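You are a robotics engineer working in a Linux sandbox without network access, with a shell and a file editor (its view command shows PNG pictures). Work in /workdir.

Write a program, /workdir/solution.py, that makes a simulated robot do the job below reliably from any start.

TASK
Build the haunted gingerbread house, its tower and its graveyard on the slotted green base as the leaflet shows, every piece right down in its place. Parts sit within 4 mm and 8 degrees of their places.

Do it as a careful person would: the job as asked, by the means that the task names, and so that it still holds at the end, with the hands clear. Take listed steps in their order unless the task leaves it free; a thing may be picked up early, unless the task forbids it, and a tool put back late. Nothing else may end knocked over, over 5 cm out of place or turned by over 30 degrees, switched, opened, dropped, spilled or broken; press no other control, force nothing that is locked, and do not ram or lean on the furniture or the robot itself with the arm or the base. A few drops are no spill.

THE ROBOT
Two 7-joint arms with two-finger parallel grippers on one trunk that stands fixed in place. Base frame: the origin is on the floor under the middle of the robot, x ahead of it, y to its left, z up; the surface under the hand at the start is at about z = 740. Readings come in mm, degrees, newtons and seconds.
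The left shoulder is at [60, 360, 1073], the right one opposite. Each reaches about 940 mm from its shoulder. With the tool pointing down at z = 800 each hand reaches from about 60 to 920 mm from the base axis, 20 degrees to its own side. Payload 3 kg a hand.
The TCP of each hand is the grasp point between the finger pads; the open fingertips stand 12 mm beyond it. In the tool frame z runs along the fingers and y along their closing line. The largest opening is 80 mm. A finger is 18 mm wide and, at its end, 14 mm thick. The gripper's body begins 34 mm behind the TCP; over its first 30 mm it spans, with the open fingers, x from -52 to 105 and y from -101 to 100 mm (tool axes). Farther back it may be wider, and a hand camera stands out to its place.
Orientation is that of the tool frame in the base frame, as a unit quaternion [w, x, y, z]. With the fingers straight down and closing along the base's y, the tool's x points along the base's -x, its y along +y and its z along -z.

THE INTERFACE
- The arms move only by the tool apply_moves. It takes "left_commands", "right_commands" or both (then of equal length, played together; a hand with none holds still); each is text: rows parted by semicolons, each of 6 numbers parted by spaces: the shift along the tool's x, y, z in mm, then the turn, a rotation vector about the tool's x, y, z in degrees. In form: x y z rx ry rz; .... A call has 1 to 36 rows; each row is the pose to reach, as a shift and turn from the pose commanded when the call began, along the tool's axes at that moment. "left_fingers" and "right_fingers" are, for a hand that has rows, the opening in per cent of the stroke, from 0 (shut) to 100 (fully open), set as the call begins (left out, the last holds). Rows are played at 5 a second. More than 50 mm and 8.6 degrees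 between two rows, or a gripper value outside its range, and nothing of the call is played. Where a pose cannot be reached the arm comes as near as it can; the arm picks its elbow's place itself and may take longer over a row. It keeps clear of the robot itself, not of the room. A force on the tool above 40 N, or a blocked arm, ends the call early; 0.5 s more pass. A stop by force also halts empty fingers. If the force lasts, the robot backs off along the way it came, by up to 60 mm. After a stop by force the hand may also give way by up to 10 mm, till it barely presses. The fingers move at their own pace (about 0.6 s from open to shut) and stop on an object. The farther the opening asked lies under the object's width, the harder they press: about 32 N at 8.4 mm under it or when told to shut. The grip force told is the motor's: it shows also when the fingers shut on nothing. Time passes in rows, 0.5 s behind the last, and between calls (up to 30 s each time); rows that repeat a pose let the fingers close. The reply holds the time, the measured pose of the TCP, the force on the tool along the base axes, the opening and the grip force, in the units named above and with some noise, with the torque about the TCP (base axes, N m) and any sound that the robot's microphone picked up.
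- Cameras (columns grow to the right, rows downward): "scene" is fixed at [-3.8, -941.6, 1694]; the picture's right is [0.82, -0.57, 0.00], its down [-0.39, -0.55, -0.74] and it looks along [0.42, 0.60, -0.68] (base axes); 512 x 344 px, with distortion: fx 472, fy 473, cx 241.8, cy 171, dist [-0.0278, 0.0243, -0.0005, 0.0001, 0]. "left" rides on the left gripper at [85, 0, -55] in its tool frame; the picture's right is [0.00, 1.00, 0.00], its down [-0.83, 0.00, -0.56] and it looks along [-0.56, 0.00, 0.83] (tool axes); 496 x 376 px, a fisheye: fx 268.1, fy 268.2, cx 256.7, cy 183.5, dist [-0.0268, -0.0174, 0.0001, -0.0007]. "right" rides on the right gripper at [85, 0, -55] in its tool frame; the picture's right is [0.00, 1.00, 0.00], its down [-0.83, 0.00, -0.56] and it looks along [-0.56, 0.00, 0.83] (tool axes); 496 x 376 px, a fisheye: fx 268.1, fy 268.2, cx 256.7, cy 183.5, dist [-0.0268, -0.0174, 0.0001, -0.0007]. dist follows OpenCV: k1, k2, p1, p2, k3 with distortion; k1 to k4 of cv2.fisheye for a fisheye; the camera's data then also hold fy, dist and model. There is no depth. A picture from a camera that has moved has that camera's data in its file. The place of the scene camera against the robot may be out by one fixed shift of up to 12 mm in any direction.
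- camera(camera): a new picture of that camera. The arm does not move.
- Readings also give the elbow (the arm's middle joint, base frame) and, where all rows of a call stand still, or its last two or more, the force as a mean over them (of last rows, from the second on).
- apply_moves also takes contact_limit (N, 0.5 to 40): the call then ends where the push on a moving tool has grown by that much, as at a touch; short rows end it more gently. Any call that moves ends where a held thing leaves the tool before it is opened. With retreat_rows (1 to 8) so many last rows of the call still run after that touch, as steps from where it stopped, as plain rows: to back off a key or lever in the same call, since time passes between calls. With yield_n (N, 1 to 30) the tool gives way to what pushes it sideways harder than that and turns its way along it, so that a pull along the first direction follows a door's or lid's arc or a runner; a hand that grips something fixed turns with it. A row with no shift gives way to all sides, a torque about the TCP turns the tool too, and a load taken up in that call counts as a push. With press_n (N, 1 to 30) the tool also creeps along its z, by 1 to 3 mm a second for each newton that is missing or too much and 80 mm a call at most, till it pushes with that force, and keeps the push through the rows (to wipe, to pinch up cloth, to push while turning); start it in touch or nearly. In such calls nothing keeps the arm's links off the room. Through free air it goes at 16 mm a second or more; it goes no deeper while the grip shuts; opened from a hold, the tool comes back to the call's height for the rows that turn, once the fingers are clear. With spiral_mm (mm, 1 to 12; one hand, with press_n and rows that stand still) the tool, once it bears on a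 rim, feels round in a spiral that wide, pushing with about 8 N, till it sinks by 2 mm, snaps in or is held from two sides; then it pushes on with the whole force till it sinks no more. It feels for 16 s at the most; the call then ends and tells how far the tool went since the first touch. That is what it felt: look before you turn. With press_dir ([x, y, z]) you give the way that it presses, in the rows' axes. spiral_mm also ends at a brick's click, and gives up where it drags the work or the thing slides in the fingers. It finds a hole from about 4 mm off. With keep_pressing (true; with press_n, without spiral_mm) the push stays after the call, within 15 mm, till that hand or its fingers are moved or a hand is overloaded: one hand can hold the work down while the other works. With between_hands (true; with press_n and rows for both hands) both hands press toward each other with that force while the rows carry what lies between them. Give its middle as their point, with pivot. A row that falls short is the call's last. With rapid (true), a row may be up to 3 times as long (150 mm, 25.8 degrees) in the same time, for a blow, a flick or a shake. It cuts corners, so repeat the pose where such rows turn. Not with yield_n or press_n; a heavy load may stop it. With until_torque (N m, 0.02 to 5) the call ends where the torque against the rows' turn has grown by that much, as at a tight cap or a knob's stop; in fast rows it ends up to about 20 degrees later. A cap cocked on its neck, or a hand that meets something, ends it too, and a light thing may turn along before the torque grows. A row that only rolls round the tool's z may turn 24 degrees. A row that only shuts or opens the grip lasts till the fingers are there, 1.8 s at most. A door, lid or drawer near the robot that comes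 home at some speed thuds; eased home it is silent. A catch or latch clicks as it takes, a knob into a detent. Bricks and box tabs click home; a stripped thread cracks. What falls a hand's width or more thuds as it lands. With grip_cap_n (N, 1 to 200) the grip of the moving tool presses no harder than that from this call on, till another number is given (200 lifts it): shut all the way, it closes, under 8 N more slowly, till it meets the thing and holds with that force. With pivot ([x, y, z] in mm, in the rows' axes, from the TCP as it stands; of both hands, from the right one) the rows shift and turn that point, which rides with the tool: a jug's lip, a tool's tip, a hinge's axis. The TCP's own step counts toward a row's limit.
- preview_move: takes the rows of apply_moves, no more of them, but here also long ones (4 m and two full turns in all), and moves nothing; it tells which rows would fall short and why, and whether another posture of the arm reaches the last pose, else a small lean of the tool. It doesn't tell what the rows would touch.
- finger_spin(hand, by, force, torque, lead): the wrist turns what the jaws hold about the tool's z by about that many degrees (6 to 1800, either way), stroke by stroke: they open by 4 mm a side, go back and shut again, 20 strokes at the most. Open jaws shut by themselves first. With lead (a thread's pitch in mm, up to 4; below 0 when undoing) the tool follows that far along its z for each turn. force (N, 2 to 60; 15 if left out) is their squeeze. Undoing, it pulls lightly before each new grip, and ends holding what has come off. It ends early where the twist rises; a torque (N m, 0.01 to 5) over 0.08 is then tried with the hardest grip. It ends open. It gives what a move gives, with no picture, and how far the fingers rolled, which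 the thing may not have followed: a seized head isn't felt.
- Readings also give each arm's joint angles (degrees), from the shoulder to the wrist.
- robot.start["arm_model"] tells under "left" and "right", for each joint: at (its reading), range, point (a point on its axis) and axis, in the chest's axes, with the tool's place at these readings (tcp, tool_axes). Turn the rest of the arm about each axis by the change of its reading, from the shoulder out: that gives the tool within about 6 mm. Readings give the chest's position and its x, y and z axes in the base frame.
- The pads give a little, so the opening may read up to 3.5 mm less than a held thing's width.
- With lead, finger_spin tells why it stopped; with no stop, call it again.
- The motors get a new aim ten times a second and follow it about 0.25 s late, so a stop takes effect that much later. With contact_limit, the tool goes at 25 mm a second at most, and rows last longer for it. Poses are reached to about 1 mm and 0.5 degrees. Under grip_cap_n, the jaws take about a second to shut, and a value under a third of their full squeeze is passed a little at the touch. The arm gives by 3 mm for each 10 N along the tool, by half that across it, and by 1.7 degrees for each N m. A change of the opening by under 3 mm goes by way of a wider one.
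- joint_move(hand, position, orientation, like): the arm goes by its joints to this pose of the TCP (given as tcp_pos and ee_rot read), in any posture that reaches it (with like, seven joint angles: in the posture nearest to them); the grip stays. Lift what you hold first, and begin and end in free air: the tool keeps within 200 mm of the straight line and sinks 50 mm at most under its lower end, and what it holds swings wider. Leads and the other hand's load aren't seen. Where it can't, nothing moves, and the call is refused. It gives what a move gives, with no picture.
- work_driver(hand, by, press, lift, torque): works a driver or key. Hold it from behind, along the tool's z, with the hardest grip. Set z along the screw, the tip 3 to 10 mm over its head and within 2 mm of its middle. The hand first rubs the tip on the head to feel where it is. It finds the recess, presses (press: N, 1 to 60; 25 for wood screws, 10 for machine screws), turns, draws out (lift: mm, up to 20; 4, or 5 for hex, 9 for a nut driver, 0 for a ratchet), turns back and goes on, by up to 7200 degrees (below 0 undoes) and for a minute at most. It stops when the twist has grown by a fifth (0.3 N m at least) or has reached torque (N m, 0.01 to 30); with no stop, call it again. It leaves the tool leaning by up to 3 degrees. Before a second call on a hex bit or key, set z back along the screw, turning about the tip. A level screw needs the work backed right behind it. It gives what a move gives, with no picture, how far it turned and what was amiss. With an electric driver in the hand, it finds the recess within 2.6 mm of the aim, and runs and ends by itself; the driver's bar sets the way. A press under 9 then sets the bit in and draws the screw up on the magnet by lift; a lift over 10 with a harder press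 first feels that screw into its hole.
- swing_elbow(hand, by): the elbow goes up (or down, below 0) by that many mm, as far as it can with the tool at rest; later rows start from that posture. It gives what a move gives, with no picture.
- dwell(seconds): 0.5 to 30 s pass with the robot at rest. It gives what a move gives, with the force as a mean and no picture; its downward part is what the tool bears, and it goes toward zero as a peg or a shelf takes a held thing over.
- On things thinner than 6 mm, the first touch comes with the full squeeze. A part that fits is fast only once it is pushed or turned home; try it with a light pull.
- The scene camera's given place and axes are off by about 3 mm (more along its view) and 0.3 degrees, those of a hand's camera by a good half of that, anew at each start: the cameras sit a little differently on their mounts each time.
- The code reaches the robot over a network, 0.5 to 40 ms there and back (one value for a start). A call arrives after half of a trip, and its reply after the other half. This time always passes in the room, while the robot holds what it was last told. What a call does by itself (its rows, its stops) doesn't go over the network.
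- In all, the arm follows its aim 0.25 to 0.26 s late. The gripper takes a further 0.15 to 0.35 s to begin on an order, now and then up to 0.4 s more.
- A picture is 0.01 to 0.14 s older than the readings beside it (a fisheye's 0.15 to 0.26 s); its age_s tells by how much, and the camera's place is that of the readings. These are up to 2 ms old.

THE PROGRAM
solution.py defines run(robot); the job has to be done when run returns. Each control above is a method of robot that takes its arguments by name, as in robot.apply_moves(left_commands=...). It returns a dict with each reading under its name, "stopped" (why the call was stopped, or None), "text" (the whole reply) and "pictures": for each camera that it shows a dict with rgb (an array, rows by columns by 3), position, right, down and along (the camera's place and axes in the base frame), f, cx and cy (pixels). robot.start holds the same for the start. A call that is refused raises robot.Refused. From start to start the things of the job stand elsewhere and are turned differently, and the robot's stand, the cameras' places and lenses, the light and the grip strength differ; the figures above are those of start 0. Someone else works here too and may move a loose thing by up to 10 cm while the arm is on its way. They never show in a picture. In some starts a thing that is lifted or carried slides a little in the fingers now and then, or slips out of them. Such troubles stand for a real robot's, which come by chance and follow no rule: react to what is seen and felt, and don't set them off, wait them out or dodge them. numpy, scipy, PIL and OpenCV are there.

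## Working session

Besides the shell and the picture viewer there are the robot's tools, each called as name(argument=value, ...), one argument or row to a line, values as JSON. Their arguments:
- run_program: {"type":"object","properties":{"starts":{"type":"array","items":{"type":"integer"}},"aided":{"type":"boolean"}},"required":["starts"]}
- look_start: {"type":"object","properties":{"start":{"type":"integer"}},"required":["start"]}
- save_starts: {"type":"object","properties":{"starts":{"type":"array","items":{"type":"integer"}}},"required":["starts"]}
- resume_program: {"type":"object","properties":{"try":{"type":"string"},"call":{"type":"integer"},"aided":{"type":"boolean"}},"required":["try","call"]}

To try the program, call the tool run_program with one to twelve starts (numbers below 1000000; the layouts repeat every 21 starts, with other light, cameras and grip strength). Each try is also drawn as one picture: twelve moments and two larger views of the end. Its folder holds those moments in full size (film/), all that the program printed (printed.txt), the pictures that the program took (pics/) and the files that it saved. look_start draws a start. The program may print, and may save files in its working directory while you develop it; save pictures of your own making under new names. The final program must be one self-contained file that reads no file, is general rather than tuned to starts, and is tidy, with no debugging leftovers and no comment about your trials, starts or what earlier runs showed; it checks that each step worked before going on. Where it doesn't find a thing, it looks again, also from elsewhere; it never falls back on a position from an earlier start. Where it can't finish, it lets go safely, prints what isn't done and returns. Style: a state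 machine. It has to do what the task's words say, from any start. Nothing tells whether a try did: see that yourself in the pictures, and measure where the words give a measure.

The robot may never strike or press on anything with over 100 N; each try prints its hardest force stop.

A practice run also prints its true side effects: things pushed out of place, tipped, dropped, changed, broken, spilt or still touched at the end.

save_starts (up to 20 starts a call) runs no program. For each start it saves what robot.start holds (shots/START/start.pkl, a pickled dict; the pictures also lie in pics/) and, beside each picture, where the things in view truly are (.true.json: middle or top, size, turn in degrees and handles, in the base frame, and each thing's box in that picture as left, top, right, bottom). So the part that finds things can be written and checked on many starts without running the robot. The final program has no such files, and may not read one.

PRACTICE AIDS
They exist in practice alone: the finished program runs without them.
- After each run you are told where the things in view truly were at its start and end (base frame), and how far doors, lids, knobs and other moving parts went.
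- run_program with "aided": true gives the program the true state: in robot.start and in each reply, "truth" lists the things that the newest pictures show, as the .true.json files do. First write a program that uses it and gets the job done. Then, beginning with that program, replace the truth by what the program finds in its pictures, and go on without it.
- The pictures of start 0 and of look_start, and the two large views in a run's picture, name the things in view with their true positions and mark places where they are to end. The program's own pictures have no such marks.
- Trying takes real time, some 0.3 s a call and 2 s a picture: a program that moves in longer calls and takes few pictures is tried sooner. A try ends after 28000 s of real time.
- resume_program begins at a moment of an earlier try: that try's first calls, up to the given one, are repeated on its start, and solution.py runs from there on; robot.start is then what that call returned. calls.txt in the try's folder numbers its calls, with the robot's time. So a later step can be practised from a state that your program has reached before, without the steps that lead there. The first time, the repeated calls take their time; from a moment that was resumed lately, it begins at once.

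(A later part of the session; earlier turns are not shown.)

```bash
cd /workdir/dev; cat src/50_body.py src/60_view.py
```

```text
# ----------------------------------------------------------------------------------------------
# Moving the arms
# ----------------------------------------------------------------------------------------------

class Setback(Exception):
    """A step did not go as meant."""


ROW_SHIFT, ROW_TURN, CALL_ROWS = 45.0, 8.0, 36
SHORT = "the arm fell short"
JOINT_WEIGHTS = np.array([1.6, 1.4, 1.0, 1.0, 0.6, 0.6, 0.35])
DETOURS = np.array([(-back, 0, up) for back in (0, 50, 130, 250) for up in (0, 30, 70, 120, 180, 260)][1:], float)


def between(start, goal, step=ROW_SHIFT, swing=ROW_TURN):
    """Poses on the straight way from start to goal, a row apart; the last is the goal."""
    distance, angle = apart(start, goal)
    shares = np.linspace(0, 1, 1 + max(1, int(np.ceil(max(distance / step, angle / swing)))))[1:]
    spin = rotation_vector(start[:3, :3].T @ goal[:3, :3])
    return [shift(*(share * (goal - start)[:3, 3])) @ start @ turn(*(share * spin)) for share in shares]


def as_rows(start, poses):
    steps = inverse(start) @ np.array(poses)
    rows = np.hstack([steps[:, :3, 3], rotation_vector(steps[:, :3, :3])])
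    return "; ".join(" ".join(f"{value:.3f}" for value in row) for row in rows)


class Body:
    """The robot with its newest readings, what each hand holds (a part and its pose in the tool), and
    each hand's drift: the move from where it reads as being to where its camera last showed it to be."""

    def __init__(self, robot, world):
        self.robot, self.world, self.reading = robot, world, robot.start
        self.arms = arms_of(robot.start)
        self.loads, self.drifts = {hand: None for hand in HANDS}, {hand: np.eye(4) for hand in HANDS}

    def tool(self, hand):
        w, x, y, z = self.reading[f"{hand}_ee_rot"]
        return self.drifts[hand] @ pose_of(self.reading[f"{hand}_tcp_pos"], Rotation.from_quat([x, y, z, w]).as_matrix())

    def joints(self, hand):
        return self.arms[hand].solve(self.tool(hand)[None], np.array([self.reading[f"{hand}_joint angles"]]))[0][0]

    def gap(self, hand):
        return self.reading[f"{hand}_finger_gap"]

    def balls(self, hand):
        """Balls that cover this arm, with the berth that the robot gives it; also its load and their way down."""
        balls = self.arms[hand].all_balls(self.joints(hand)[None])[0] + (0, 0, 0, BERTH)
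        if self.loads[hand]:
            part, in_tool = self.loads[hand]
            balls = np.vstack([balls, [*carry(self.tool(hand) @ in_tool, part.shape.middle), part.shape.radius]])
            balls = np.vstack([balls, balls - (0, 0, APPROACH, 0)])
        return balls

    def place_loads(self):
        """Notes in the world where the parts in the hands now are."""
        for hand, load in self.loads.items():
            if load:
                load[0].pose = self.tool(hand) @ load[1]

    def terrain(self, *but):
        return Terrain(self.world.seen(*but, *(load[0] for load in self.loads.values() if load)))

    def play(self, hand, poses, opening=None, **options):
        """Takes the tool through these poses. Returns why it was stopped, if it was."""
        poses = list(poses)
        while poses:
            start = self.tool(hand)
            turns = np.linalg.norm(rotation_vector(start[:3, :3].T @ np.array(poses)[:CALL_ROWS - 1, :3, :3]), axis=1)
            count = max(1, (np.maximum.accumulate(turns) < 150).sum())
            call, poses = between(start, poses[0])[:-1][:1] + poses[:count], poses[count:]
            orders = {f"{hand}_commands": as_rows(start, call), **options}
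            if opening is not None:
                orders[f"{hand}_fingers"], opening = float(np.clip(100 * opening / STROKE, 0, 100)), None
            self.reading = self.robot.apply_moves(**orders)
            if self.reading["stopped"]:
                return self.reading["stopped"]
            if apart(self.tool(hand), call[-1])[0] > 25:
                return SHORT
        return None

    def slide(self, hand, goal, step=ROW_SHIFT, **options):
        """A straight move."""
        return self.play(hand, between(self.tool(hand), goal, step), **options)

    def settle(self, hand, goal, within):
        """Small moves until the tool reads as being at the goal."""
        for _ in range(3):
            distance, angle = apart(self.tool(hand), goal)
            if distance < within and angle < 2 * within:
                break
            self.slide(hand, goal, 15)

    def fingers(self, hand, opening):
        self.play(hand, [self.tool(hand)], opening)

    def rest(self):
        self.reading = self.robot.dwell(seconds=0.5)

    def room_along(self, hand, postures, terrain, others, gaps):
        """The room around the arm, its load and its hand, with each of these gaps, at each posture."""
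        arm = self.arms[hand]
        tools, balls = arm.forward(postures)[0], arm.all_balls(postures)
        rooms = [terrain.arm_room(tools, arm.balls(postures)) + 2, ball_gap(balls, others) - 10,
                 ball_gap(balls[:, -len(HAND_BALLS):], arm.trunk) - 10, *(terrain.finger_room(tools, gap) for gap in gaps)]
        if self.loads[hand]:
            part, in_tool = self.loads[hand]
            rooms.append(terrain.room(carry(tools @ in_tool, part.shape.skin[::2])))
        return np.min(rooms, axis=0)

    def route(self, hand, goal, terrain, gaps):
        """Legs of close postures that lead to the goal posture through free air, with a load low and over the
        bench; None if there are none."""
        arm, others = self.arms[hand], self.balls(OTHER[hand])
        ends = np.array([self.joints(hand), goal])
        end_tools = arm.forward(ends)[0]
        end_rooms = self.room_along(hand, ends, terrain, others, gaps)
        nodes = [ends, [arm.home, np.r_[arm.home[:6], ends[0, 6]], np.r_[arm.home[:6], ends[1, 6]]]]
        for joints, tool in zip(ends, end_tools):
            postures, strain = arm.solve(np.array([shift(*way) @ tool for way in DETOURS]), np.tile(joints, (len(DETOURS), 1)))
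            nodes.append(postures[np.isfinite(strain)])
        nodes = np.concatenate(nodes)

        def is_free(postures):
            away = np.linalg.norm(arm.forward(postures)[0][:, None, :3, 3] - end_tools[:, :3, 3], axis=2)
            wanted = np.minimum(14, (np.minimum(end_rooms, 10) - 1.5 + 0.08 * np.maximum(0, away - 40)).min(1))
            return self.room_along(hand, postures, terrain, others, gaps) >= wanted

        def leg(a, b):
            return np.linspace(nodes[a], nodes[b], 2 + int(np.linalg.norm((nodes[a] - nodes[b]) * JOINT_WEIGHTS) / 1.5))

        nodes = nodes[is_free(nodes) | (np.arange(len(nodes)) < 2)]
        lengths = 8 + np.linalg.norm((nodes[:, None] - nodes) * JOINT_WEIGHTS, axis=2)
        if self.loads[hand]:
            _, y, z = carry(inverse(self.world.bench.pose), arm.forward(nodes)[0][:, :3, 3]).T
            lengths += np.maximum(0, z) / 5 + 2 * np.maximum(0, -120 - y)
        checked = set()
        for _ in range(400):
            before = dijkstra(lengths, indices=1, return_predecessors=True)[1]
            if before[0] < 0:
                return None
            path = [0]
            while path[-1] != 1:
                path.append(before[path[-1]])
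            for a, b in zip(path, path[1:]):
                if (a, b) not in checked and not is_free(leg(a, b)).all():
                    lengths[a, b] = lengths[b, a] = 0
                    break
                checked.add((a, b))
            else:
                return [leg(a, b) for a, b in zip(path, path[1:])]
        return None

    def travel(self, hand, goal, opening=None, may_park=True):
        """Takes the arm to this posture through free air, moving the other arm away if need be."""
        terrain, gaps = self.terrain(), np.unique(np.linspace(self.gap(hand), opening or self.gap(hand), 3).round())
        crowded = ball_gap(self.arms[hand].all_balls(goal[None]), self.balls(OTHER[hand]))[0] < 20
        may_park &= not (self.is_parked(OTHER[hand]) or self.loads[OTHER[hand]])
        legs = None if crowded and may_park else self.route(hand, goal, terrain, gaps)
        if legs is None and may_park:
            self.park(OTHER[hand], goal is not self.arms[hand].home and not self.loads[hand])
            legs, may_park = self.route(hand, goal, terrain, gaps), False
        if legs is None:
            raise Setback(f"no free way for the {hand} arm")
        poses = [self.tool(hand)]
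        for leg in legs:
            tools = self.arms[hand].forward(leg)[0]
            paces = np.clip(self.room_along(hand, leg, terrain, self.balls(OTHER[hand]), gaps) / 18, 0.4, 1)
            for tool, beyond, pace in zip(tools, tools[1:], paces[1:]):
                distance, angle = apart(poses[-1], beyond)
                if distance > pace * ROW_SHIFT or angle > pace * ROW_TURN:
                    poses += between(poses[-1], tool)
            poses += between(poses[-1], tools[-1]) + [tools[-1]]
        stopped = self.play(hand, poses[1:-1], opening)
        if stopped == SHORT and may_park:
            self.park(OTHER[hand], False)
            self.travel(hand, goal, opening, False)
        elif stopped:
            raise Setback(f"the {hand} arm was stopped on its way: {stopped}")

    def is_parked(self, hand):
        return np.linalg.norm(self.tool(hand)[:3, 3] - self.arms[hand].forward(self.arms[hand].home[None])[0][0, :3, 3]) < 30

    def park(self, hand, may_park=True):
        if not self.is_parked(hand):
            self.travel(hand, self.arms[hand].home, may_park=may_park)


# ----------------------------------------------------------------------------------------------
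# Pictures
# ----------------------------------------------------------------------------------------------

# Each colour in a balanced picture, as (red less green, blue less green, log of brightness):
# its middle, the way in which shade spreads it, and its width across that way.
PALETTE = {
    PALE: ((0.17, -0.16, 0.10), (-0.02, 0.00, 0.20), 0.030),
    BLUE: ((-0.10, 0.05, 0.02), (-0.01, 0.01, 0.10), 0.019),
    WOOD: ((0.43, -0.35, 0.01), (-0.03, 0.00, 0.10), 0.030),
    GREEN: ((-0.09, -0.37, -0.24), (0.01, 0.02, 0.10), 0.035),
    BISCUIT: ((0.76, -0.46, -0.56), (-0.18, 0.08, 0.30), 0.090),
    PURPLE: ((0.51, 0.40, -0.34), (-0.01, -0.08, 0.13), 0.081),
    ORANGE: ((0.95, -0.62, -0.25), (-0.05, 0.05, 0.25), 0.090),
    BRICK: ((0.77, -0.19, -0.96), (-0.20, 0.02, 0.28), 0.146),
    STONE: ((0.33, -0.26, -0.19), (-0.06, 0.03, 0.24), 0.073),
    LIQUORICE: ((0.49, -0.22, -1.15), (-0.17, 0.04, 0.44), 0.103),
    YELLOW: ((0.42, -0.95, -0.30), (0.00, 0.05, 0.30), 0.080),
    BLACK: ((0.08, -0.08, -1.60), (0.00, 0.00, 0.40), 0.100),
}
# The same for the colours in shade, where they take on some of the colour of what is around them.
SHADED = [
    (PALE, (0.16, -0.15, -0.65), (-0.02, 0.00, 0.30), 0.035),
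    (BLUE, (-0.05, 0.00, -0.65), (-0.06, 0.04, 0.28), 0.030),
    (WOOD, (0.50, -0.38, -0.45), (-0.08, 0.05, 0.25), 0.030),
    (WOOD, (0.42, -0.35, -0.95), (0.03, -0.01, 0.30), 0.060),
    (GREEN, (-0.08, -0.40, -0.85), (0.02, 0.07, 0.40), 0.080),
    (BISCUIT, (0.80, -0.53, -1.15), (0.15, -0.02, 0.20), 0.085),
    (PURPLE, (0.58, 0.26, -0.95), (-0.04, 0.10, 0.35), 0.120),
    (ORANGE, (1.08, -0.60, -0.65), (-0.03, 0.02, 0.20), 0.070),
    (BRICK, (1.15, -0.26, -1.15), (-0.12, 0.03, 0.20), 0.080),
    (STONE, (0.29, -0.22, -0.75), (-0.03, 0.03, 0.25), 0.040),
    (STONE, (0.19, -0.31, -1.00), (-0.02, 0.03, 0.28), 0.065),
]
# How far a pixel that looks like one colour (column) still speaks for another (row).
KINSHIP = np.eye(len(PALETTE) + 1, len(PALETTE), dtype=np.float32)
KINSHIP[PALE, STONE] = KINSHIP[STONE, PALE] = KINSHIP[BISCUIT, YELLOW] = 1.0
KINSHIP[BISCUIT, [ORANGE, BRICK]] = KINSHIP[[ORANGE, BRICK], BISCUIT] = KINSHIP[LIQUORICE, [BRICK, BLACK]] = 0.6
# The logs of red and of blue over green for the table, the mat, the racks and the base.
BACKDROP = np.array([(0.16, -0.18), (-0.10, 0.05), (0.37, -0.45), (-0.08, -0.40)])


@lru_cache(maxsize=32)
def gripper_shape(gap):
    """The fingers at this gap and the hand's body, for telling what they hide."""
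    low, high = gripper_boxes(gap)
    return Shape([block(*zip(a, b), PALE, 100) for a, b in zip(low - 1, high + 1)][:2 * len(FINGER) + 4])


def colour_features(rgb):
    level = rgb.mean(-1) + 8
    return np.stack([(rgb[..., 0] - rgb[..., 1]) / level, (rgb[..., 2] - rgb[..., 1]) / level, np.log(level)], -1)


def sample(image, pixels):
    """The image's values at these places (any array of column and row)."""
    flat = pixels.reshape(-1, 2).astype(np.float32)
    flat = np.pad(flat, ((0, -len(flat) % 256 + 256), (0, 0))).reshape(-1, 256, 2)
    values = cv2.remap(image, flat, None, cv2.INTER_LINEAR, borderMode=cv2.BORDER_REPLICATE)
    return values.reshape(-1, *image.shape[2:])[:pixels.size // 2].reshape(pixels.shape[:-1] + image.shape[2:])


class Camera:
    """What has been learnt of a hand's camera: its true pose in the one given, and its colour cast."""

    def __init__(self):
        self.mount, self.tints = np.eye(4), np.zeros((200, 200), np.float32)

    def learn_tints(self, rgb):
        logs = np.log(rgb[:250:3, ::3][rgb[:250:3, ::3, 1] > 50] + 4)
        self.tints += np.histogram2d(logs[:, 0] - logs[:, 1], logs[:, 2] - logs[:, 1], 200, [(-1.005, 0.995)] * 2)[0]

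    def gains(self):
        """The gains of red, green and blue that bring the backdrop to its usual colours."""
        density = cv2.GaussianBlur(self.tints, (0, 0), 2.5) ** 0.25
        match = sum(density[x - 25:x + 26, y - 25:y + 26] for x, y in np.rint(100 + 100 * BACKDROP).astype(int))
        red, blue = (np.array(np.unravel_index(match.argmax(), match.shape)) - 25) / 100
        return np.exp([-red, 0, -blue]).astype(np.float32)


class View:
    """A hand camera's picture, with the grippers (shape and pose) as they stood. Its drift is the twist
    by which the arm's true place differs from the one that was read."""

    def __init__(self, picture, camera, grippers):
        self.camera, self.grippers, self.drift = camera, grippers, np.eye(4)
        axes = Rotation.from_matrix(np.array([picture["right"], picture["down"], picture["along"]]).T)
        self.given = pose_of(picture["position"], axes.as_matrix())
        self.focal, self.centre = np.array([picture["f"], picture["fy"]]), np.array([picture["cx"], picture["cy"]])
        self.bend = np.r_[np.array(picture["dist"])[::-1], 1.0]
        self.rgb = cv2.GaussianBlur(np.asarray(picture["rgb"], np.float32), (0, 0), 0.6)
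        camera.learn_tints(self.rgb)

    @property
    def pose(self):
        return self.given @ self.drift @ self.camera.mount

    @property
    def eye(self):
        return self.pose[:3, 3]

    def features(self):
        features = colour_features(self.rgb * self.camera.gains())
        near = [np.linalg.norm(features[..., :2] - PALETTE[colour][0][:2], axis=-1) < 0.08 for colour in (BLUE, GREEN)]
        levels = np.concatenate([features[..., 2][mask] - PALETTE[colour][0][2] for mask, colour in zip(near, (BLUE, GREEN))])
        features[..., 2] -= np.median(levels) if len(levels) > 2000 else np.percentile(features[..., 2], 75)
        return features

    @cached_property
    def percentages(self):
        """For each colour, a picture of how likely each pixel is to show it. Black means a small dark spot,
        icing a thin bright line, and yellow a hue that is yellower than biscuit."""
        features, odds = self.features(), np.zeros((len(PALETTE), *self.rgb.shape[:2]), np.float32)
        for colour, middle, streak, width in [(colour, *lit) for colour, lit in PALETTE.items()] + SHADED:
            whiten = np.linalg.inv(np.linalg.cholesky(np.outer(streak, streak) + np.diag([width, width, 0.12]) ** 2))
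            off = cv2.transform(features, np.column_stack([whiten, -whiten @ middle]))
            odds[colour] += np.linalg.det(whiten) / (1 + np.einsum("ijk,ijk->ij", off, off) / 7) ** 5
        chances = np.tensordot(KINSHIP, odds, 1) / (odds.sum(0) + 0.3)
        dip = cv2.morphologyEx(np.log(self.rgb[..., 0] + 8), cv2.MORPH_BLACKHAT, np.ones((11, 11)))
        ridge = cv2.dilate(cv2.morphologyEx(np.log(self.rgb[..., 2] + 8), cv2.MORPH_TOPHAT, np.ones((9, 9))), np.ones((3, 3)))
        redness, blueness = features[..., 0], features[..., 1]
        chances[BLACK], chances[ICING] = dip / (dip + 0.2), np.clip(ridge / 0.5 - 0.2, 0, 1)
        chances[YELLOW] = np.clip((-blueness / np.maximum(redness - blueness, 0.9) - 0.4) / 0.2, 0, 1)
        return np.rint(100 * chances).astype(np.uint8)

    def chances(self, colour):
        return self.percentages[colour] * np.float32(0.01)

    @cached_property
    def relief(self):
        """How much each pixel's brightness stands out from that of the pale ones around it, from 0 to 1."""
        level = np.clip(100 * self.features()[..., 2] + 170, 0, 255)
        size = round(55 * self.focal[0] / np.clip(self.eye[2] - TABLE_Z, 110, 400)) | 1
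        neutral = 255 * (np.indices(level.shape).sum(0) % 2)
        excess = level - cv2.medianBlur(np.where(self.chances(PALE) > 0.6, level, neutral).astype(np.uint8), size) - 0.5
        return cv2.morphologyEx(np.clip(np.maximum(excess, -0.5 * excess) / 7 - 0.4, 0, 1), cv2.MORPH_CLOSE, np.ones((5, 5)))

    def chance(self, colours, pixels):
        """How likely each place in the picture (the first axis goes with the colours) shows its colour."""
        found = np.zeros(pixels.shape[:-1], np.float32)
        for colour in np.unique(colours):
            found[colours == colour] = 0.01 * sample(self.percentages[colour], pixels[colours == colour])
        return found

    def pixels(self, points):
        pose = self.pose
        x, y, z = pose[:3, :3].T @ (points - pose[:3, 3]).reshape(-1, 3).T
        off_axis = np.sqrt(x * x + y * y) + 1e-9
        angle = np.minimum(np.arctan2(off_axis, z), 1.4)
        bent = angle * np.polyval(self.bend, angle * angle) / off_axis
        pixels = [x * bent * self.focal[0] + self.centre[0], y * bent * self.focal[1] + self.centre[1]]
        return np.stack(pixels, 1).reshape(*points.shape[:-1], 2)

    def scale(self, points):
        """Pixels to a millimetre at these points."""
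        return self.focal[0] / np.linalg.norm(points - self.eye, axis=-1)

    def rays(self, pixels):
        flat = (pixels - self.centre) / self.focal
        angle = bent = np.maximum(np.linalg.norm(flat, axis=-1, keepdims=True), 1e-9)
        for _ in range(5):
            angle = np.minimum(bent / np.polyval(self.bend, angle ** 2), 1.4)
        return np.concatenate([flat / bent * np.sin(angle), np.cos(angle)], -1) @ self.pose[:3, :3].T

    def bare(self, screens):
        """A picture that is one where the view shows none of these screens (shape and pose)."""
        height, width = self.rgb.shape[:2]
        pixels = np.stack(np.meshgrid(np.arange(1.5, width, 4), np.arange(1.5, height, 4)), -1)
        free = in_sight(self.eye, self.eye + 3000 * self.rays(pixels.reshape(-1, 2)), screens).reshape(pixels.shape[:2])
        return cv2.erode(cv2.resize(free.astype(np.float32), (width, height)), np.ones((3, 3)))

    @cached_property
    def field(self):
        """A picture that is one where the view is good and shows no gripper."""
        inside = np.zeros(self.rgb.shape[:2], np.float32)
        cv2.circle(inside, np.rint(self.centre).astype(int), round(0.92 * self.focal[0]), 1, -1)
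        return np.pad((inside * self.bare(self.grippers))[2:-2, 2:-2], 2)

    def sees(self, points, things):
        """Which points lie in the picture, with no gripper and none of these things before them."""
        pixels = self.pixels(points)
        seen = ((pixels > 3) & (pixels < np.array(self.rgb.shape[1::-1]) - 4)).all(1)
        seen &= np.linalg.norm((pixels - self.centre) / self.focal, axis=1) < 0.92
        seen[seen] = in_sight(self.eye, points[seen], self.grippers + screens_of(things))
        return seen


def screens_of(things):
    return [(thing.shape, thing.pose) for thing in things]


def in_sight(eye, points, screens):
    """Which points the eye sees past these screens (shape and pose)."""
    seen = np.ones(len(points), bool)
    if len(points):
        rays, reach = unit(points - eye), np.linalg.norm(points - eye, axis=1)
        for shape, pose in screens:
            way = carry(pose, shape.middle) - eye
            if ((rays @ way) ** 2).max() > way @ way - shape.radius ** 2:
                seen &= shape.entry(pose, eye, rays) > reach - 1.5
    return seen


# ----------------------------------------------------------------------------------------------
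# Fitting the models to the pictures
# ----------------------------------------------------------------------------------------------

MOUNT_SPREAD, DRIFT_SPREAD = (2, 2, 2.5, 0.2, 0.2, 0.2), (1.2, 1.2, 1.2, 0.15, 0.15, 0.15)


def twisted(twist):
    return shift(*twist[:3]) @ turn(*twist[3:])


def twist_of(pose):
    return np.r_[pose[:3, 3], rotation_vector(pose[:3, :3])]


@dataclass
class Guess:
    """A pose for a thing. It may differ from the first one by a twist (mm and degrees, in the frame
    given) of about this spread."""
    thing: Thing
    first: np.ndarray
    frame: np.ndarray
    spread: tuple
    twist: np.ndarray = field(default_factory=lambda: np.zeros(6))

    @property
    def pose(self):
        return self.frame @ twisted(self.twist) @ inverse(self.frame) @ self.first


def level_guess(thing, pose, across=20.0, up=0.01, tilt=0.001, heading=30.0):
    return Guess(thing, pose, shift(*carry(pose, thing.shape.middle)), (across, across, up, tilt, tilt, heading))


@dataclass
class Matches:
    """Edge points of a model, each with the picture's edge nearby: how far outward that lies (pixels),
    how clear it is (0 to 1), how a move of the point shows across the edge, the point's length, and
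    the chance that its colour goes on beyond it."""
    at: np.ndarray
    offset: np.ndarray
    clarity: np.ndarray
    slope: np.ndarray
    length: np.ndarray
    beyond: np.ndarray


def visible_outline(view, shape, pose, others):
    """The outline's points that the view sees, their pixels, and the outward ways in the picture."""
    edges = shape.outline(pose, view.eye)
    margin = edges["inward"] * (1.5 / view.scale(edges["at"]))[:, None]
    edges = edges[view.sees(np.concatenate([edges["at"] + margin, edges["at"] - margin]), others).reshape(2, -1).all(0)]
    pixels, ahead, inside = view.pixels(edges["at"] + np.array([0 * edges["along"], edges["along"], edges["inward"]]))
    outward = unit((ahead - pixels)[:, ::-1] * (1, -1))
    return edges, pixels, -outward * np.sign(dot(outward, inside - pixels))[:, None]


def match_edges(view, shape, pose, others, reach):
    """Searches across the model's outline, up to reach (mm), for the picture's edges."""
    edges, pixels, outward = visible_outline(view, shape, pose, others)
    scale, rows = view.scale(edges["at"]), np.arange(len(edges))
    reach = np.clip(reach * scale, 1.6, 16)
    steps = np.arange(-4 - 2 * np.ceil(reach.max(initial=0)), 5 + 2 * np.ceil(reach.max(initial=0))) / 2
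    line = pixels[:, None] + steps[:, None] * outward[:, None]
    rgb = sum(sample(view.rgb, line + side * (outward[:, ::-1] * (1, -1))[:, None]) for side in (-1, 0, 1)) / 3
    piped, blue = (edges["colour"] == ICING)[:, None], rgb[..., 2]
    ridge = 1.5 * np.maximum(0, blue[:, 3:-3] - np.maximum(blue[:, :-6], blue[:, 6:]))
    strength = np.where(piped, ridge, np.linalg.norm(rgb[:, 4:-2] - rgb[:, 2:-4], axis=2))
    before, peak, after = strength[:, :-2], strength[:, 1:-1], strength[:, 2:]
    contrast, chance = peak / (rgb[:, 4:-4].mean(2) + 30), view.chance(edges["colour"], line)
    icing = view.chance(np.full(len(edges), ICING), line[:, 8:]) * (edges["colour"] == BISCUIT)[:, None]
    inside, outside = np.maximum(chance[:, :-8], chance[:, 2:-6]), np.maximum(chance[:, 8:], icing) * ~piped
    clarity = contrast / (contrast + 0.06) * (0.3 + 0.7 * inside) * (1 - 0.6 * outside) * ((peak >= before) & (peak > after))
    away = np.abs(steps[4:-4]) / reach[:, None]
    best = (clarity * np.where(away <= 1, 1 - 0.4 * away ** 2, 0)).argmax(1)
    before, peak, after = before[rows, best], peak[rows, best], after[rows, best]
    offset = steps[4:-4][best] + 0.25 * (after - before) / np.maximum(2 * peak - before - after, 1e-6)
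    slope = np.stack([dot(view.pixels(edges["at"] + 0.1 * axis) - pixels, outward) / 0.1 for axis in np.eye(3)], 1)
    clarity = clarity[rows, best] * (away[rows, best] <= 1)
    beyond = chance[:, -1] * ~np.isin(edges["colour"], (PALE, STONE, ICING))
    return Matches(edges["at"], np.where(clarity > 0, offset, 0), clarity, slope, edges["length"] * scale, beyond)


def twist_rates(frame, matches):
    """How the matched points move across their edges, for each part of a twist in this frame."""
    slope, arm = matches.slope @ frame[:3, :3], (matches.at - frame[:3, 3]) @ frame[:3, :3]
    return np.hstack([slope, np.radians(np.cross(arm, slope))])


def fit(views, guesses, things, reaches, drifting=False, cameras=()):
    """Moves the guesses until the models' outlines lie on the pictures' edges, and with them the views'
    drifts, if asked, and the mounts of the cameras named. The things may hide the outlines."""
    drifters = list(views) if drifting else []
    unknowns = [*guesses, *drifters, *cameras]
    spreads = [guess.spread for guess in guesses] + [DRIFT_SPREAD] * len(drifters) + [MOUNT_SPREAD] * len(cameras)
    prior = np.concatenate(spreads) ** -2.0
    for reach in reaches:
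        rates, offsets, weights, limits = [], [], [], []
        for view, guess in product(views, guesses):
            found = match_edges(view, guess.thing.shape, guess.pose, [t for t in things if t is not guess.thing], reach)
            own, seeing = twist_rates(guess.frame @ shift(*guess.twist[:3]), found), -twist_rates(view.pose, found)
            rates.append(np.hstack([own * (unknown is guess) + seeing * (unknown is view or unknown is view.camera)
                                    for unknown in unknowns]))
            scale = view.scale(found.at)
            offsets.append(found.offset)
            weights.append(found.clarity ** 2 * found.length / 6 / (0.3 ** 2 + (0.25 * scale) ** 2))
            limits.append(np.maximum(0.5, 0.3 * reach * scale))
        rates, offsets, weights, limits = map(np.concatenate, (rates, offsets, weights, limits))
        twists = np.concatenate([guess.twist for guess in guesses] + [twist_of(view.drift) for view in drifters]
                                + [twist_of(camera.mount) for camera in cameras])
        step = np.zeros(len(prior))
        for slack in (3, 1.7, 1, 1):
            trust = weights / (1 + ((offsets - rates @ step) / (slack * limits)) ** 2) ** 2
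            stiffness = rates.T @ (rates * trust[:, None]) + np.diag(prior)
            step = np.linalg.solve(stiffness, rates.T @ (trust * offsets) - prior * twists)
        twists = iter((twists + step).reshape(-1, 6))
        for guess in guesses:
            guess.twist = next(twists)
        for view in drifters:
            view.drift = twisted(next(twists))
        for camera in cameras:
            camera.mount = twisted(next(twists))


def facing_spots(view, shape, pose):
    """The spots on the shape's faces that are turned to the view: places, colours, areas in pixels."""
    at, normals = carry(pose, shape.spots["at"]), shape.spots["normal"] @ pose[:3, :3].T
    facing = dot(unit(view.eye - at), normals)
    keep = facing > 0.15
    return at[keep], shape.spots["colour"][keep], (shape.spots["area"] * facing * view.scale(at) ** 2)[keep]


@dataclass
class Verdict:
    """How well pictures bear out a pose: the shares of the outline that lie on clear edges and of the
    faces that have their colour, the share of the surroundings that have it too, and the length
    of outline seen (pixels)."""
    edges: float
    inside: float
    around: float
    seen: float


def judge(views, shape, pose, others):
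    sums = np.zeros(4)
    for view in views:
        found = match_edges(view, shape, pose, others, 1.5)
        at, colours, areas = facing_spots(view, shape, pose)
        areas = areas * view.sees(at, others)
        close = 1 / (1 + (found.offset / np.maximum(0.8, 0.7 * view.scale(found.at))) ** 4)
        sums += (found.length @ (np.minimum(1, found.clarity / 0.45) * close),
                 found.length.sum() * (areas @ view.chance(colours, view.pixels(at))) / max(areas.sum(), 1e-6),
                 found.length @ found.beyond, found.length.sum())
    return Verdict(*(sums[:3] / max(sums[3], 1e-6)), sums[3])


def mark_shares(views, kind, poses, others):
    """For each of these poses of the same form, how well their colours show at the marks that the
    views would see, and how much of the marks they would see at all."""
    at, normals = carry(poses, kind.marks["at"]), kind.marks["normal"] @ np.swapaxes(poses[..., :3, :3], -1, -2)
    shown, seen = np.zeros((2, len(poses)))
    for view in views:
        weights = np.clip(3 * dot(unit(view.eye - at), normals) - 0.5, 0, 1) * view.scale(at)
        weights *= view.sees(at.reshape(-1, 3), others).reshape(weights.shape)
        shown += dot(weights, view.chance(kind.marks["colour"], view.pixels(at).swapaxes(0, 1)).T - 0.25)
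        seen += weights.sum(1)
    return shown, seen
```

```bash
cd /workdir/dev; cat src/70_search.py src/80_eyes.py
```

```text
# ----------------------------------------------------------------------------------------------
# Finding things in the pictures
# ----------------------------------------------------------------------------------------------

MAP_STEP = 4.0
MAP = np.stack(np.meshgrid(np.arange(250, 1200, MAP_STEP), np.arange(-800, 700, MAP_STEP), [0], indexing="ij"), -1)[:, :, 0]
MARKED = 0.1
# Steps (x, y and a turn) over the table, to the next poses on the level, and to the next poses at any tilt.
SWEEP = np.array(list(product(range(-2, 3), range(-2, 3), [0], [0], [0])), float)
TIPPING = np.array(list(product((0, -1, 1), repeat=5)), float)
SLIDING = TIPPING[~TIPPING[:, 2:4].any(1)]


@cache
def telling_spots(shape, count):
    """Spots of equal area, spread over the shape's telling faces."""
    spots = shape.spots
    if shape.radius > 100:
        spots = spots[(spots["colour"] != PALE) & (spots["normal"] @ (0, -0.3, 1) > 0.5)]
    total = np.cumsum(spots["area"])
    spots = spots[np.searchsorted(total, (np.arange(count) + 0.5) / count * total[-1])]
    spots["area"] = total[-1] / count
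    return spots


def moved(poses, pivot, steps):
    """Each pose after each step, the turn being about the pivot in its own frame."""
    pivots = carry(poses, pivot[None])[:, None, 0]
    result = np.tile(np.eye(4), (len(poses), len(steps), 1, 1))
    result[..., :3, :3] = Rotation.from_rotvec(steps[:, 2:], degrees=True).as_matrix() @ poses[:, None, :3, :3]
    result[..., :3, 3] = pivots + steps[:, :3] * (1, 1, 0) - result[..., :3, :3] @ pivot
    return result


@cache
def tumbles(kind):
    """Turns that spread evenly over all the ways in which a part of this kind may lie."""
    rolls = [0] if kind.sides == ROUND else range(0, 360 // kind.sides, 30)
    return np.array([turn(z=heading) @ turn(x=tilt) @ turn(z=roll)
                     for heading, tilt, roll in product(range(0, 360, 30), range(0, 181, 30), rolls) if tilt % 180 or not roll])


def read_marks(views, kind, pose, others):
    """The turn about the part's own axis that best lays its marks where the views show them, how much
    of them then shows, and what share that is of those in sight."""
    if kind.marks is None:
        return np.eye(4), 0.0, 0.0
    angles = np.arange(-180 / kind.faces, 180 / kind.faces, 1.5) if kind.faces < kind.sides else np.zeros(1)
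    shown, seen = mark_shares(views, kind, pose @ np.array([turn(z=angle) for angle in angles]), others)
    best = np.argmax(shown - 1e-4 * np.abs(angles))
    share = shown[best] / (seen[best] + 0.5)
    return turn(z=angles[best]), shown[best] * (share > MARKED), share


def seatings(kind, pose):
    """The poses that a part may have in the socket for this pose: upright or, if it is a panel, leaning."""
    upright = shift(*pose[:3, 3]) @ turn(z=yaw_of(pose))
    return [upright @ turn(x=lean) for lean in ((0, -7, 7) if kind.sides == 2 and kind.peg else (0,))]


class Lie(Enum):
    SEATED = auto()
    LOOSE = auto()
    PROPPED = auto()


@dataclass
class Sighting:
    """A pose, how the part lies there, and what the views say of it: their verdict, how well the part's
    colours fill it, and what read_marks tells."""
    pose: np.ndarray
    lie: Lie
    verdict: Verdict
    fill: float
    spin: np.ndarray = None
    faced: float = 0.0
    marked: float = 0.0

    @property
    def worth(self):
        worth = self.verdict.edges + 0.4 * (self.fill - self.verdict.around) + 0.5 * self.marked
        worth += 0.08 * (self.lie is Lie.SEATED and self.pose[2, 2] > 0.998) - 0.06 * (self.lie is Lie.PROPPED)
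        return worth * self.verdict.seen / (self.verdict.seen + 50)


class Search:
    """The search for one thing: first for patches of its colours that nothing known explains, then
    for the poses that cover most of such a patch, which are then fitted and judged by their edges."""

    def __init__(self, views, world, thing):
        self.views, self.world, self.thing, self.shape = views, world, thing, thing.shape
        self.others = world.seen(thing)
        self.spots = telling_spots(self.shape, 200 if self.shape.radius > 100 else 70)
        self.pivot = self.spots["at"].mean(0)
        self.size = np.sqrt(np.mean(dot(self.spots["at"] - self.pivot, self.spots["at"] - self.pivot)))
        explained = [other for other in self.others if other is not world.bench and not (other is world.base and thing.kind)]
        screens = screens_of(explained) + ([(PATH, world.base.pose)] if thing.kind and not thing.seated else [])
        self.fields = [view.field * view.bare(screens) for view in views]
        self.clues = [{colour: (self.chance(view, colour) - 0.35) * field for colour in np.unique(self.spots["colour"])}
                      for view, field in zip(views, self.fields)]

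    def chance(self, view, colour):
        if colour not in (PALE, STONE):
            return view.chances(colour)
        return view.chances(colour) * np.maximum(view.relief, 1 - view.bare(screens_of([self.world.bench])))

    def resting(self, poses):
        """The poses at the height at which the thing would rest."""
        if self.thing.kind:
            return self.world.laid_down(self.shape, poses)
        poses[..., 2, 3] = self.thing.level
        return poses

    def seeds(self, count):
        """The middles of the likeliest patches on a map of the table."""
        points = MAP.copy()
        if self.thing.kind:
            points[..., 2] = self.world.floor(points) + 0.9 * self.size
        else:
            points[..., 2] = self.thing.level + self.pivot[2]
        colours = [colour for colour in self.clues[0] if (self.spots["colour"] == colour).mean() > 0.15]
        sums = np.zeros((1 + len(colours), *MAP.shape[:2]), np.float32)
        for view, field, clues in zip(self.views, self.fields, self.clues):
            pixels, pictures = view.pixels(points), [field] + [np.abs(clues[colour] + 0.35 * field) for colour in colours]
            sums += view.scale(points) * np.array([sample(picture, pixels) for picture in pictures])
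        shares = [cv2.GaussianBlur((total / (sums[0] + 0.5)) ** 1.5, (0, 0), 0.4 * self.size / MAP_STEP) for total in sums[1:]]
        share = np.prod(shares, axis=0) ** (1 / len(shares))
        if self.thing.kind:
            ways = np.rint(circle(1.5 * self.shape.radius / MAP_STEP, 16)[:8]).astype(int)
            share -= 0.8 * np.max([np.minimum(np.roll(share, way, (0, 1)), np.roll(share, -way, (0, 1))) for way in ways], axis=0)
        found = []
        while len(found) < count and share.max() > 0.05:
            cell = np.unravel_index(share.argmax(), share.shape)
            found.append(points[cell])
            share[np.linalg.norm(points - points[cell], axis=-1) < 1.5 * self.size] = 0
        return found

    def cover(self, poses, chosen):
        """For each pose, the clues that the thing would cover in the chosen views, and its area there."""
        at, normals = carry(poses, self.spots["at"]), self.spots["normal"] @ np.swapaxes(poses[..., :3, :3], -1, -2)
        total, area = np.zeros((2, *poses.shape[:-2]))
        for number in chosen:
            view, sight = self.views[number], self.views[number].eye - at
            pixels = view.pixels(at)
            sizes = np.maximum(0, np.einsum("...i,...i", sight, normals)) * np.einsum("...i,...i", sight, sight) ** -1.5
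            for colour, clue in self.clues[number].items():
                which = self.spots["colour"] == colour
                total += dot(sample(clue, pixels[..., which, :]), sizes[..., which])
            area += dot(sample(self.fields[number], pixels), sizes)
        return total, area

    def best_views(self, place, count=5):
        """The numbers of the views that show most of what is at this place."""
        points = place + self.size * np.vstack([np.zeros(3), np.eye(3), -np.eye(3)[:2]])
        worths = np.array([sample(field, view.pixels(points)).mean() * view.scale(place)
                           for view, field in zip(self.views, self.fields)])
        return [number for number in np.argsort(-worths)[:count] if worths[number] > 0.15]

    def stands(self):
        """The ways in which the thing may stand or lie, by its tilt. The bench and the leaflet face the robot."""
        kind = self.thing.kind
        if kind:
            spans = [(tilt, 0, 360 if tilt % 180 else 360 / kind.sides) for tilt in kind.rests]
        else:
            spans = [(0, 0, 360) if self.thing is self.world.base else (0, -130, -49)]
        return [np.array([turn(z=heading) @ turn(x=tilt) for heading in np.arange(*span, 20)]) for tilt, *span in spans]

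    def rough_poses(self, seed, stands, chosen, resting, nudges):
        """The resting poses near the seed that cover most, each unlike the others."""
        poses, steps, step = shift(*seed) @ stands @ shift(*-self.pivot), SWEEP, 0.45 * self.size
        rounds = ((6, 1), (4, 0.5), (3, 0.25), (3, 0.12)) if nudges is SLIDING else ((16, 1), (10, 0.5), (8, 0.4), (6, 0.25), (6, 0.12))
        for keep, share in rounds:
            trials = resting(moved(poses, self.pivot, steps * (step, step, 20, 20, 20) * share))
            totals = self.cover(trials, chosen)[0]
            ranked, poses, steps = trials[np.arange(len(trials)), totals.argmax(1)][np.argsort(-totals.max(1))], [], nudges
            for pose in ranked:
                if len(poses) < keep and all(apart(pose, other)[1] > 35 for other in poses):
                    poses.append(pose)
            poses = np.array(poses)
        return poses

    def propped_poses(self, seed, chosen):
        """Rough poses at any tilt, on the table, mat, racks and base or on top of the other parts near the seed."""
        points = np.concatenate([self.shape.corners, self.shape.skin[::len(self.shape.skin) // 90]])
        near = [other for other in self.others if other.kind
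                and np.linalg.norm((other.middle - seed)[:2]) < 0.6 * (other.shape.radius + self.shape.radius)]
        for props in [[]] + [near] * bool(near):
            resting = partial(laid_on, Terrain([self.world.bench, self.world.base] + props).heights, points)
            yield from self.rough_poses(seed, tumbles(self.thing.kind), chosen[:3], resting, TIPPING)

    def sighting(self, pose, lie, chosen):
        """The pose fitted to the chosen views, and what they say of it."""
        views, kind = [self.views[number] for number in chosen], self.thing.kind
        turning = 0.001 if kind and kind.sides == ROUND else 1
        if not kind:
            guess, reaches = level_guess(self.thing, pose), (16, 10, 6, 3, 2)
        elif lie is Lie.SEATED:
            guess, reaches = Guess(self.thing, pose, pose, (0.8, 0.8, 0.3, 1, 0.5, 30 * turning / kind.shape.radius)), (3, 2, 1.5)
        elif lie is Lie.PROPPED:
            guess, reaches = level_guess(self.thing, pose, 8, 4, 10, 20), (6, 5, 3.5, 2.5, 2)
        elif kind.peg and angle_between(pose[:3, 2], UP) < 3:
            guess, reaches = level_guess(self.thing, pose, 8, 0.4, 0.3, 20 * turning), (5, 3.5, 2.5, 2)
        else:
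            guess, reaches = level_guess(self.thing, pose, 8, 2, 4, 20), (5, 3.5, 2.5, 2)
        fit(views, [guess], self.others, reaches)
        pose = guess.pose
        total, area = self.cover(pose, chosen)
        found = Sighting(pose, lie, judge(views, self.shape, pose, self.others), total / (0.65 * area + 1e-12))
        if kind:
            found.spin, found.faced, found.marked = read_marks(views, kind, pose, self.others)
        if kind and lie is not Lie.SEATED:
            sunk = max(0, self.resting(pose)[2, 3] - pose[2, 3])
            found.pose, found.verdict.edges = shift(z=sunk) @ pose, found.verdict.edges - 0.05 * max(0, sunk - 2)
        return found

    def sightings(self, seed):
        kind, chosen = self.thing.kind, self.best_views(seed, 5 if self.thing.kind else 8)
        if not chosen:
            return []
        trials = [(pose, Lie.LOOSE) for stands in self.stands()
                  for pose in self.rough_poses(seed, stands, chosen, self.resting, SLIDING)]
        if kind:
            sockets = [pose for pose in map(self.world.goal, self.world.sockets(self.thing))
                       if np.linalg.norm((pose[:3, 3] - seed)[:2]) < 25]
            trials += [(pose, Lie.SEATED) for socket in sockets for pose in seatings(kind, socket)]
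        if self.thing.fallen:
            trials += [(pose, Lie.PROPPED) for pose in self.propped_poses(seed, chosen)]
        return [self.sighting(pose, lie, chosen) for pose, lie in trials]

    def near(self, poses, seated):
        """The best of the sightings that begin at these poses."""
        lie = Lie.SEATED if seated else Lie.LOOSE
        return max((self.sighting(pose, lie, range(len(self.views))) for pose in poses), key=lambda found: found.worth)

    def best(self, seeds):
        return max((found for seed in seeds for found in self.sightings(seed)), key=lambda found: found.worth, default=None)


# ----------------------------------------------------------------------------------------------
# Looking
# ----------------------------------------------------------------------------------------------

# The right hand's stops for a survey, in the bench's frame (x, y, z, heading); the left's are their mirror images.
SURVEY_STOPS = ((90, -130, 255, -10), (420, -110, 255, 15), (300, 20, 255, 0), (130, 0, 200, 80), (-40, 0, 180, -50))
# Poses of a camera that looks at the origin from one unit away.
OUTLOOKS = np.array([turn(z=heading) @ turn(x=-90 - rise) @ shift(z=-1) @ turn(z=roll)
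                     for heading, rise, roll in product(range(0, 360, 20), (22, 38, 55, 75), (180, 135, 225, 90, 270))])
SEARCH_ORDER = ("roof", "spire", "wide drum", "slim drum", "chimney", "pumpkin", "window gable", "door gable",
                "side wall", "tree", "fence", "gravestone", "ghost")
LIKELY, CLEAR = 0.45, 0.35


class Eyes:
    """Takes pictures with the hands' cameras and keeps the world in step with them."""

    def __init__(self, body):
        self.body, self.world = body, body.world
        self.cameras, self.calibrated = {hand: Camera() for hand in HANDS}, False

    def grippers(self, *hands):
        return [(gripper_shape(round(self.body.gap(hand))), self.body.tool(hand)) for hand in hands]

    def look(self, *hands):
        """New views, one from each of these hands, brought into line with the base and the bench."""
        body = self.body
        body.rest()
        pictures = [body.robot.camera(camera=hand)["pictures"][hand] for hand in hands]
        body.drifts.update({hand: np.eye(4) for hand in hands})
        body.place_loads()
        views = [View(picture, self.cameras[hand], self.grippers(*HANDS)) for hand, picture in zip(hands, pictures)]
        if self.calibrated:
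            self.align(views, [self.world.base, self.world.bench], (4.5, 3, 2, 1.5))
        return views

    def align(self, views, grounds, reaches, across=0.6, heading=0.15):
        """Fits new views and these grounds to each other, and notes the drifts of the hands that took them."""
        guesses = [level_guess(ground, ground.pose, across, heading=heading) for ground in grounds]
        fit(views, guesses, self.world.seen(), reaches, drifting=True)
        for guess in guesses:
            self.world.put_ground(guess.thing, guess.pose)
        for hand, view in product(HANDS, views):
            if view.camera is self.cameras[hand]:
                self.body.drifts[hand] = view.given @ view.drift @ inverse(view.given)
        for view in views:
            view.grippers = self.grippers(*HANDS)
        self.body.place_loads()

    def lens(self, hand):
        return self.body.tool(hand) @ LENS

    def outlook(self, hand, spots, distances, others, taken):
        """The cost and the posture of this hand's best view of these spots (places and normals) past the
        other things. It is to look along none of the lines of sight already taken."""
        body, arm, (at, normals) = self.body, self.body.arms[hand], spots
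        lenses = np.tile(OUTLOOKS, (len(distances), 1, 1, 1))
        lenses[..., :3, 3] = at.mean(0) + lenses[..., :3, 3] * np.reshape(distances, (-1, 1, 1))
        lenses = lenses.reshape(-1, 4, 4)
        tools = lenses @ inverse(LENS)
        joints, costs = arm.solve(tools)
        costs += (angle_between(tools[:, :3, 2], -UP) / 60) ** 2 + np.linalg.norm(lenses[:, :3, 3] - at.mean(0), axis=1) / 90
        costs += np.linalg.norm((joints - body.joints(hand)) * JOINT_WEIGHTS, axis=1) / 120
        costs += sum(5 * (lenses[:, :3, 2] @ sight).clip(-1 if body.loads[OTHER[hand]] else 0, 1) ** 2 for sight in taken)
        balls = body.balls(OTHER[hand]) if body.loads[OTHER[hand]] else body.arms[OTHER[hand]].trunk
        screens = screens_of(others) + (self.grippers(OTHER[hand]) if body.loads[OTHER[hand]] else [])
        live = np.nonzero(np.isfinite(costs))[0]
        live = live[body.room_along(hand, joints[live], body.terrain(), balls, (STROKE, 40)) > 14]
        eyes, which = np.unique(lenses[live, :3, 3].round(), axis=0, return_inverse=True)
        shown = np.array([dot(unit(eye - at), normals).clip(0, 0.6) @ in_sight(eye, at, screens) for eye in eyes])
        if not shown.any():
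            return np.inf, None
        costs = costs[live] + 6 * (1 - shown[which.ravel()] / shown.max())
        return costs.min(), joints[live[costs.argmin()]]

    def move_to_see(self, hands, thing, taken=(), distances=(170, 240, 330), spots=None):
        """Brings the best placed of these hands to where its camera sees the thing, or these spots of it,
        well. Returns that hand, or None."""
        spots = telling_spots(thing.shape, 40) if spots is None else spots
        spots = carry(thing.pose, spots["at"]), spots["normal"] @ thing.pose[:3, :3].T
        outlooks = {hand: self.outlook(hand, spots, distances, self.world.seen(thing), taken) for hand in hands}
        hand = min(hands, key=lambda hand: outlooks[hand][0])
        if outlooks[hand][1] is None:
            return None
        try:
            self.body.travel(hand, outlooks[hand][1], STROKE if self.body.gap(hand) < STROKE - 5 else None)
        except Setback as setback:
            print(f"looking: {setback}")
            return None
        return hand

    def look_closely(self, thing, views=(), **options):
        """A close view of the thing, if one can be had, from a side that these views do not show it from."""
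        taken = [unit(thing.middle - view.eye) for view in views]
        hand = self.move_to_see(HANDS, thing, taken, **options)
        return self.look(hand) if hand else []

    def find_ground(self, thing, views, seeds=1):
        """Searches the views for the base, the bench or the leaflet. Returns whether it was found."""
        search = Search(views, self.world, thing)
        found = search.best(search.seeds(seeds))
        if found is None or found.worth < CLEAR:
            return False
        if thing.pose is None or thing is self.world.leaflet:
            thing.pose = found.pose
        else:
            self.world.put_ground(thing, found.pose)
        return True

    def shows(self, ground, views):
        verdict = judge(views, ground.shape, ground.pose, self.world.seen(ground))
        return verdict.edges > 0.55 or verdict.seen < 150

    def follow_ground(self, ground, views):
        """Fits new views to the base or the bench alone, searching for it if it has moved. Returns whether they show it."""
        self.align(views, [ground], (2, 1.5))
        if not self.shows(ground, views):
            self.align(views, [ground], (12, 8, 5, 3, 1.5), 10, 4)
        if not self.shows(ground, views) and self.find_ground(ground, views):
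            self.align(views, [ground], (4.5, 3, 2, 1.5), 3, 1)
        return self.shows(ground, views)

    def calibrate(self, views):
        """Fits the base, the bench, the cameras' mounts and the views' drifts together."""
        world = self.world
        guesses = [level_guess(ground, ground.pose) for ground in (world.base, world.bench)]
        fit(views, guesses, world.seen(), (6, 4, 3, 2, 1.5), True, list(self.cameras.values()))
        for guess in guesses:
            world.put_ground(guess.thing, guess.pose)
        self.calibrated = True

    def first_sight(self):
        """Finds the base and the bench roughly, from where the hands are or else from above the table."""
        world, body = self.world, self.body
        views = self.look(*HANDS)
        for ahead, aside in ((0, 0), (150, 100), (150, -150)):
            if all(thing.pose is not None or self.find_ground(thing, views) for thing in (world.base, world.bench)):
                return
            for hand, arm in body.arms.items():
                above = shift(430 + ahead, (1 + aside / 360) * arm.shoulder[1] / 1.5, 1120) @ DOWN
                body.travel(hand, arm.solve(above[None])[0][0])
                views += self.look(hand)
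        raise Setback("the base or its mat is not to be seen")

    def survey_views(self, aside):
        """Views of the whole bench, from stops that are moved aside by so much."""
        views = []
        for hand, side in zip(HANDS, (-1, 1)):
            stops = [shift(side * (x + aside), y - abs(aside), z) @ turn(z=90 + side * heading) for x, y, z, heading in SURVEY_STOPS]
            postures, strains = self.body.arms[hand].solve(self.world.bench.pose @ np.array(stops) @ DOWN)
            for joints in postures[np.isfinite(strains)]:
                self.body.travel(hand, joints, STROKE if self.body.gap(hand) < STROKE - 5 else None)
                views += self.look(hand)
            self.body.park(hand)
        return views

    def take(self, part, found):
        """Notes a sighting. The heading that marks gave before stays, unless this sighting shows them as well."""
        part.pose, part.seated, part.doubt = found.pose, found.lie is Lie.SEATED, int(found.lie is not Lie.SEATED)
        if found.faced >= min(part.faced, WELL_FACED):
            part.pose, part.faced = found.pose @ found.spin, found.faced

    def confirm(self, part, views, at_least=0):
        """Fits the part to the views near where it was. Returns whether they show it there, or else less of its
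        outline than they would have to at least (pixels) for that to be told."""
        found = Search(views, self.world, part).near(seatings(part.kind, part.pose) if part.seated else [part.pose], part.seated)
        if found.worth > LIKELY:
            self.take(part, found)
        return found.worth > LIKELY or found.verdict.seen < at_least

    def search(self, part, views, seeds=None):
        """Searches the views for the part, all over or near the seeds. Returns whether it was found."""
        part.pose, part.seated, part.faced = None, False, 0.0
        search = Search(views, self.world, part)
        found = search.best(search.seeds(5 if part.name == "ghost" else 3) if seeds is None else seeds)
        if found is not None and found.worth > LIKELY:
            self.take(part, found)
        return part.pose is not None

    def make_sure(self, part, views):
        """Takes close views of a part that a search has found, until they agree with the search."""
        close = []
        for _ in range(4):
            before = part.pose
            close += self.look_closely(part, close)
            if not self.search(part, views + close, None if part.name == "ghost" else [part.middle]):
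                if not self.search(part, views + close):
                    return
            same = np.linalg.norm(carry(before, part.shape.middle) - part.middle) < 6
            if same and angle_between(before[:3, 2], part.pose[:3, 2]) < 12:
                break
        self.find_face(part, close)

    def find_face(self, part, views):
        """Looks at a part that has one face from where that face may be, until it is seen well."""
        views = list(views)
        for _ in range(4):
            if part.kind.faces > 1 or part.faced > WELL_FACED:
                return
            close = self.look_closely(part, views[-1:] * (not part.faced), spots=part.kind.marks)
            views, part.faced = views + close, 0.0
            if not close or not self.confirm(part, views):
                return

    def survey(self, aside):
        """Looks the whole bench over and finds the parts that are not in their places yet."""
        world = self.world
        if world.bench.pose is None or world.base.pose is None:
            self.first_sight()
        views = self.survey_views(aside)
        if not (self.find_ground(world.base, views) and self.find_ground(world.bench, views)):
            raise Setback("the base or its mat is not to be seen")
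        self.calibrate(views)
        self.find_ground(world.leaflet, views, 3)
        spare = sorted(world.spare_parts(), key=lambda part: SEARCH_ORDER.index(part.name))
        for part in spare:
            racks = [socket for socket in world.sockets(part) if socket.on == "bench" and socket.kind == part.name]
            if part.pose is None and part.kind.sides == 2 and racks:
                part.pose, part.seated = world.goal(racks[0]), True
        doubted = [part for part in spare if part.pose is None or not self.confirm(part, views)]
        for part in doubted:
            part.pose = None
        for part in [part for part in doubted if self.search(part, views)]:
            self.make_sure(part, views)
        for part in doubted:
            part.fallen |= part.pose is None

    def find_again(self, part):
        """Looks for a part around where it was last known to be. Returns whether it was found."""
        views = []
        for _ in range(2):
            views += self.look_closely(part, views, distances=(300,))
        last = part.pose
        for ground in (self.world.bench, self.world.base):
            if not self.shows(ground, views):
                self.follow_ground(ground, views)
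        if views and self.search(part, views):
            self.make_sure(part, views)
        return part.pose is not None and part.pose is not last

    def measure_load(self, hand, views):
        """Fits the part in this hand to the views. Returns whether they show it there."""
        part, in_tool = self.body.loads[hand]
        tool, others, best = self.body.tool(hand), self.world.seen(part), (0, None)
        frame, cocking = tool @ shift(z=PAD_Z), 0.25 if self.body.gap(hand) < 10 else 1.2
        for x, z, swing in product((0, -5, 5), (0, 5), (0, -12, 12)):
            first = frame @ shift(x, 0, z) @ turn(y=swing) @ inverse(frame) @ tool @ in_tool
            loose = 1 if x or z or swing else 0.4
            guess = Guess(part, first, frame, (3 * loose, 0.6, 3 * loose, cocking, 8 * loose, cocking))
            fit(views, [guess], others, (4, 3, 2, 1.5))
            edges = judge(views, part.shape, guess.pose, others).edges - 0.1 * (loose - 0.4)
            best = max(best, (edges, guess.pose), key=lambda found: found[0])
            if best[0] > 0.75:
                break
        if best[0] < CLEAR:
            return False
        part.pose = best[1]
        spin, faced, _ = read_marks(views, part.kind, part.pose, others)
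        if part.kind.faces > 1 and faced > min(part.faced, WELL_FACED):
            part.pose, part.faced = part.pose @ spin, faced
        self.body.loads[hand] = part, inverse(tool) @ part.pose
        return True

    def measure_seat(self, part, goal, views):
        """Fits a part that should be seated at the goal, from further sides if these views do not show it
        sitting right. Returns whether it does sit right, or None if it is not to be seen there."""
        views = list(views)
        for more in (True, True, False):
            search = Search(views, self.world, part)
            found = search.near(seatings(part.kind, goal), True)
            raised = search.near([shift(z=rise) @ goal for rise in (5, PEG)], True)
            found = raised if raised.worth > found.worth + 0.1 else found
            right = np.linalg.norm(carry(found.pose, part.shape.middle) - carry(goal, part.shape.middle)) < 3
            right &= angle_between(found.pose[:3, 2], UP) < 4
            close = [] if (right and found.worth > 0.6) or not more else self.look_closely(part, views[-2:])
            if not close:
                break
            views += close
        if found.worth < LIKELY:
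            return None
        self.take(part, found)
        return right
```

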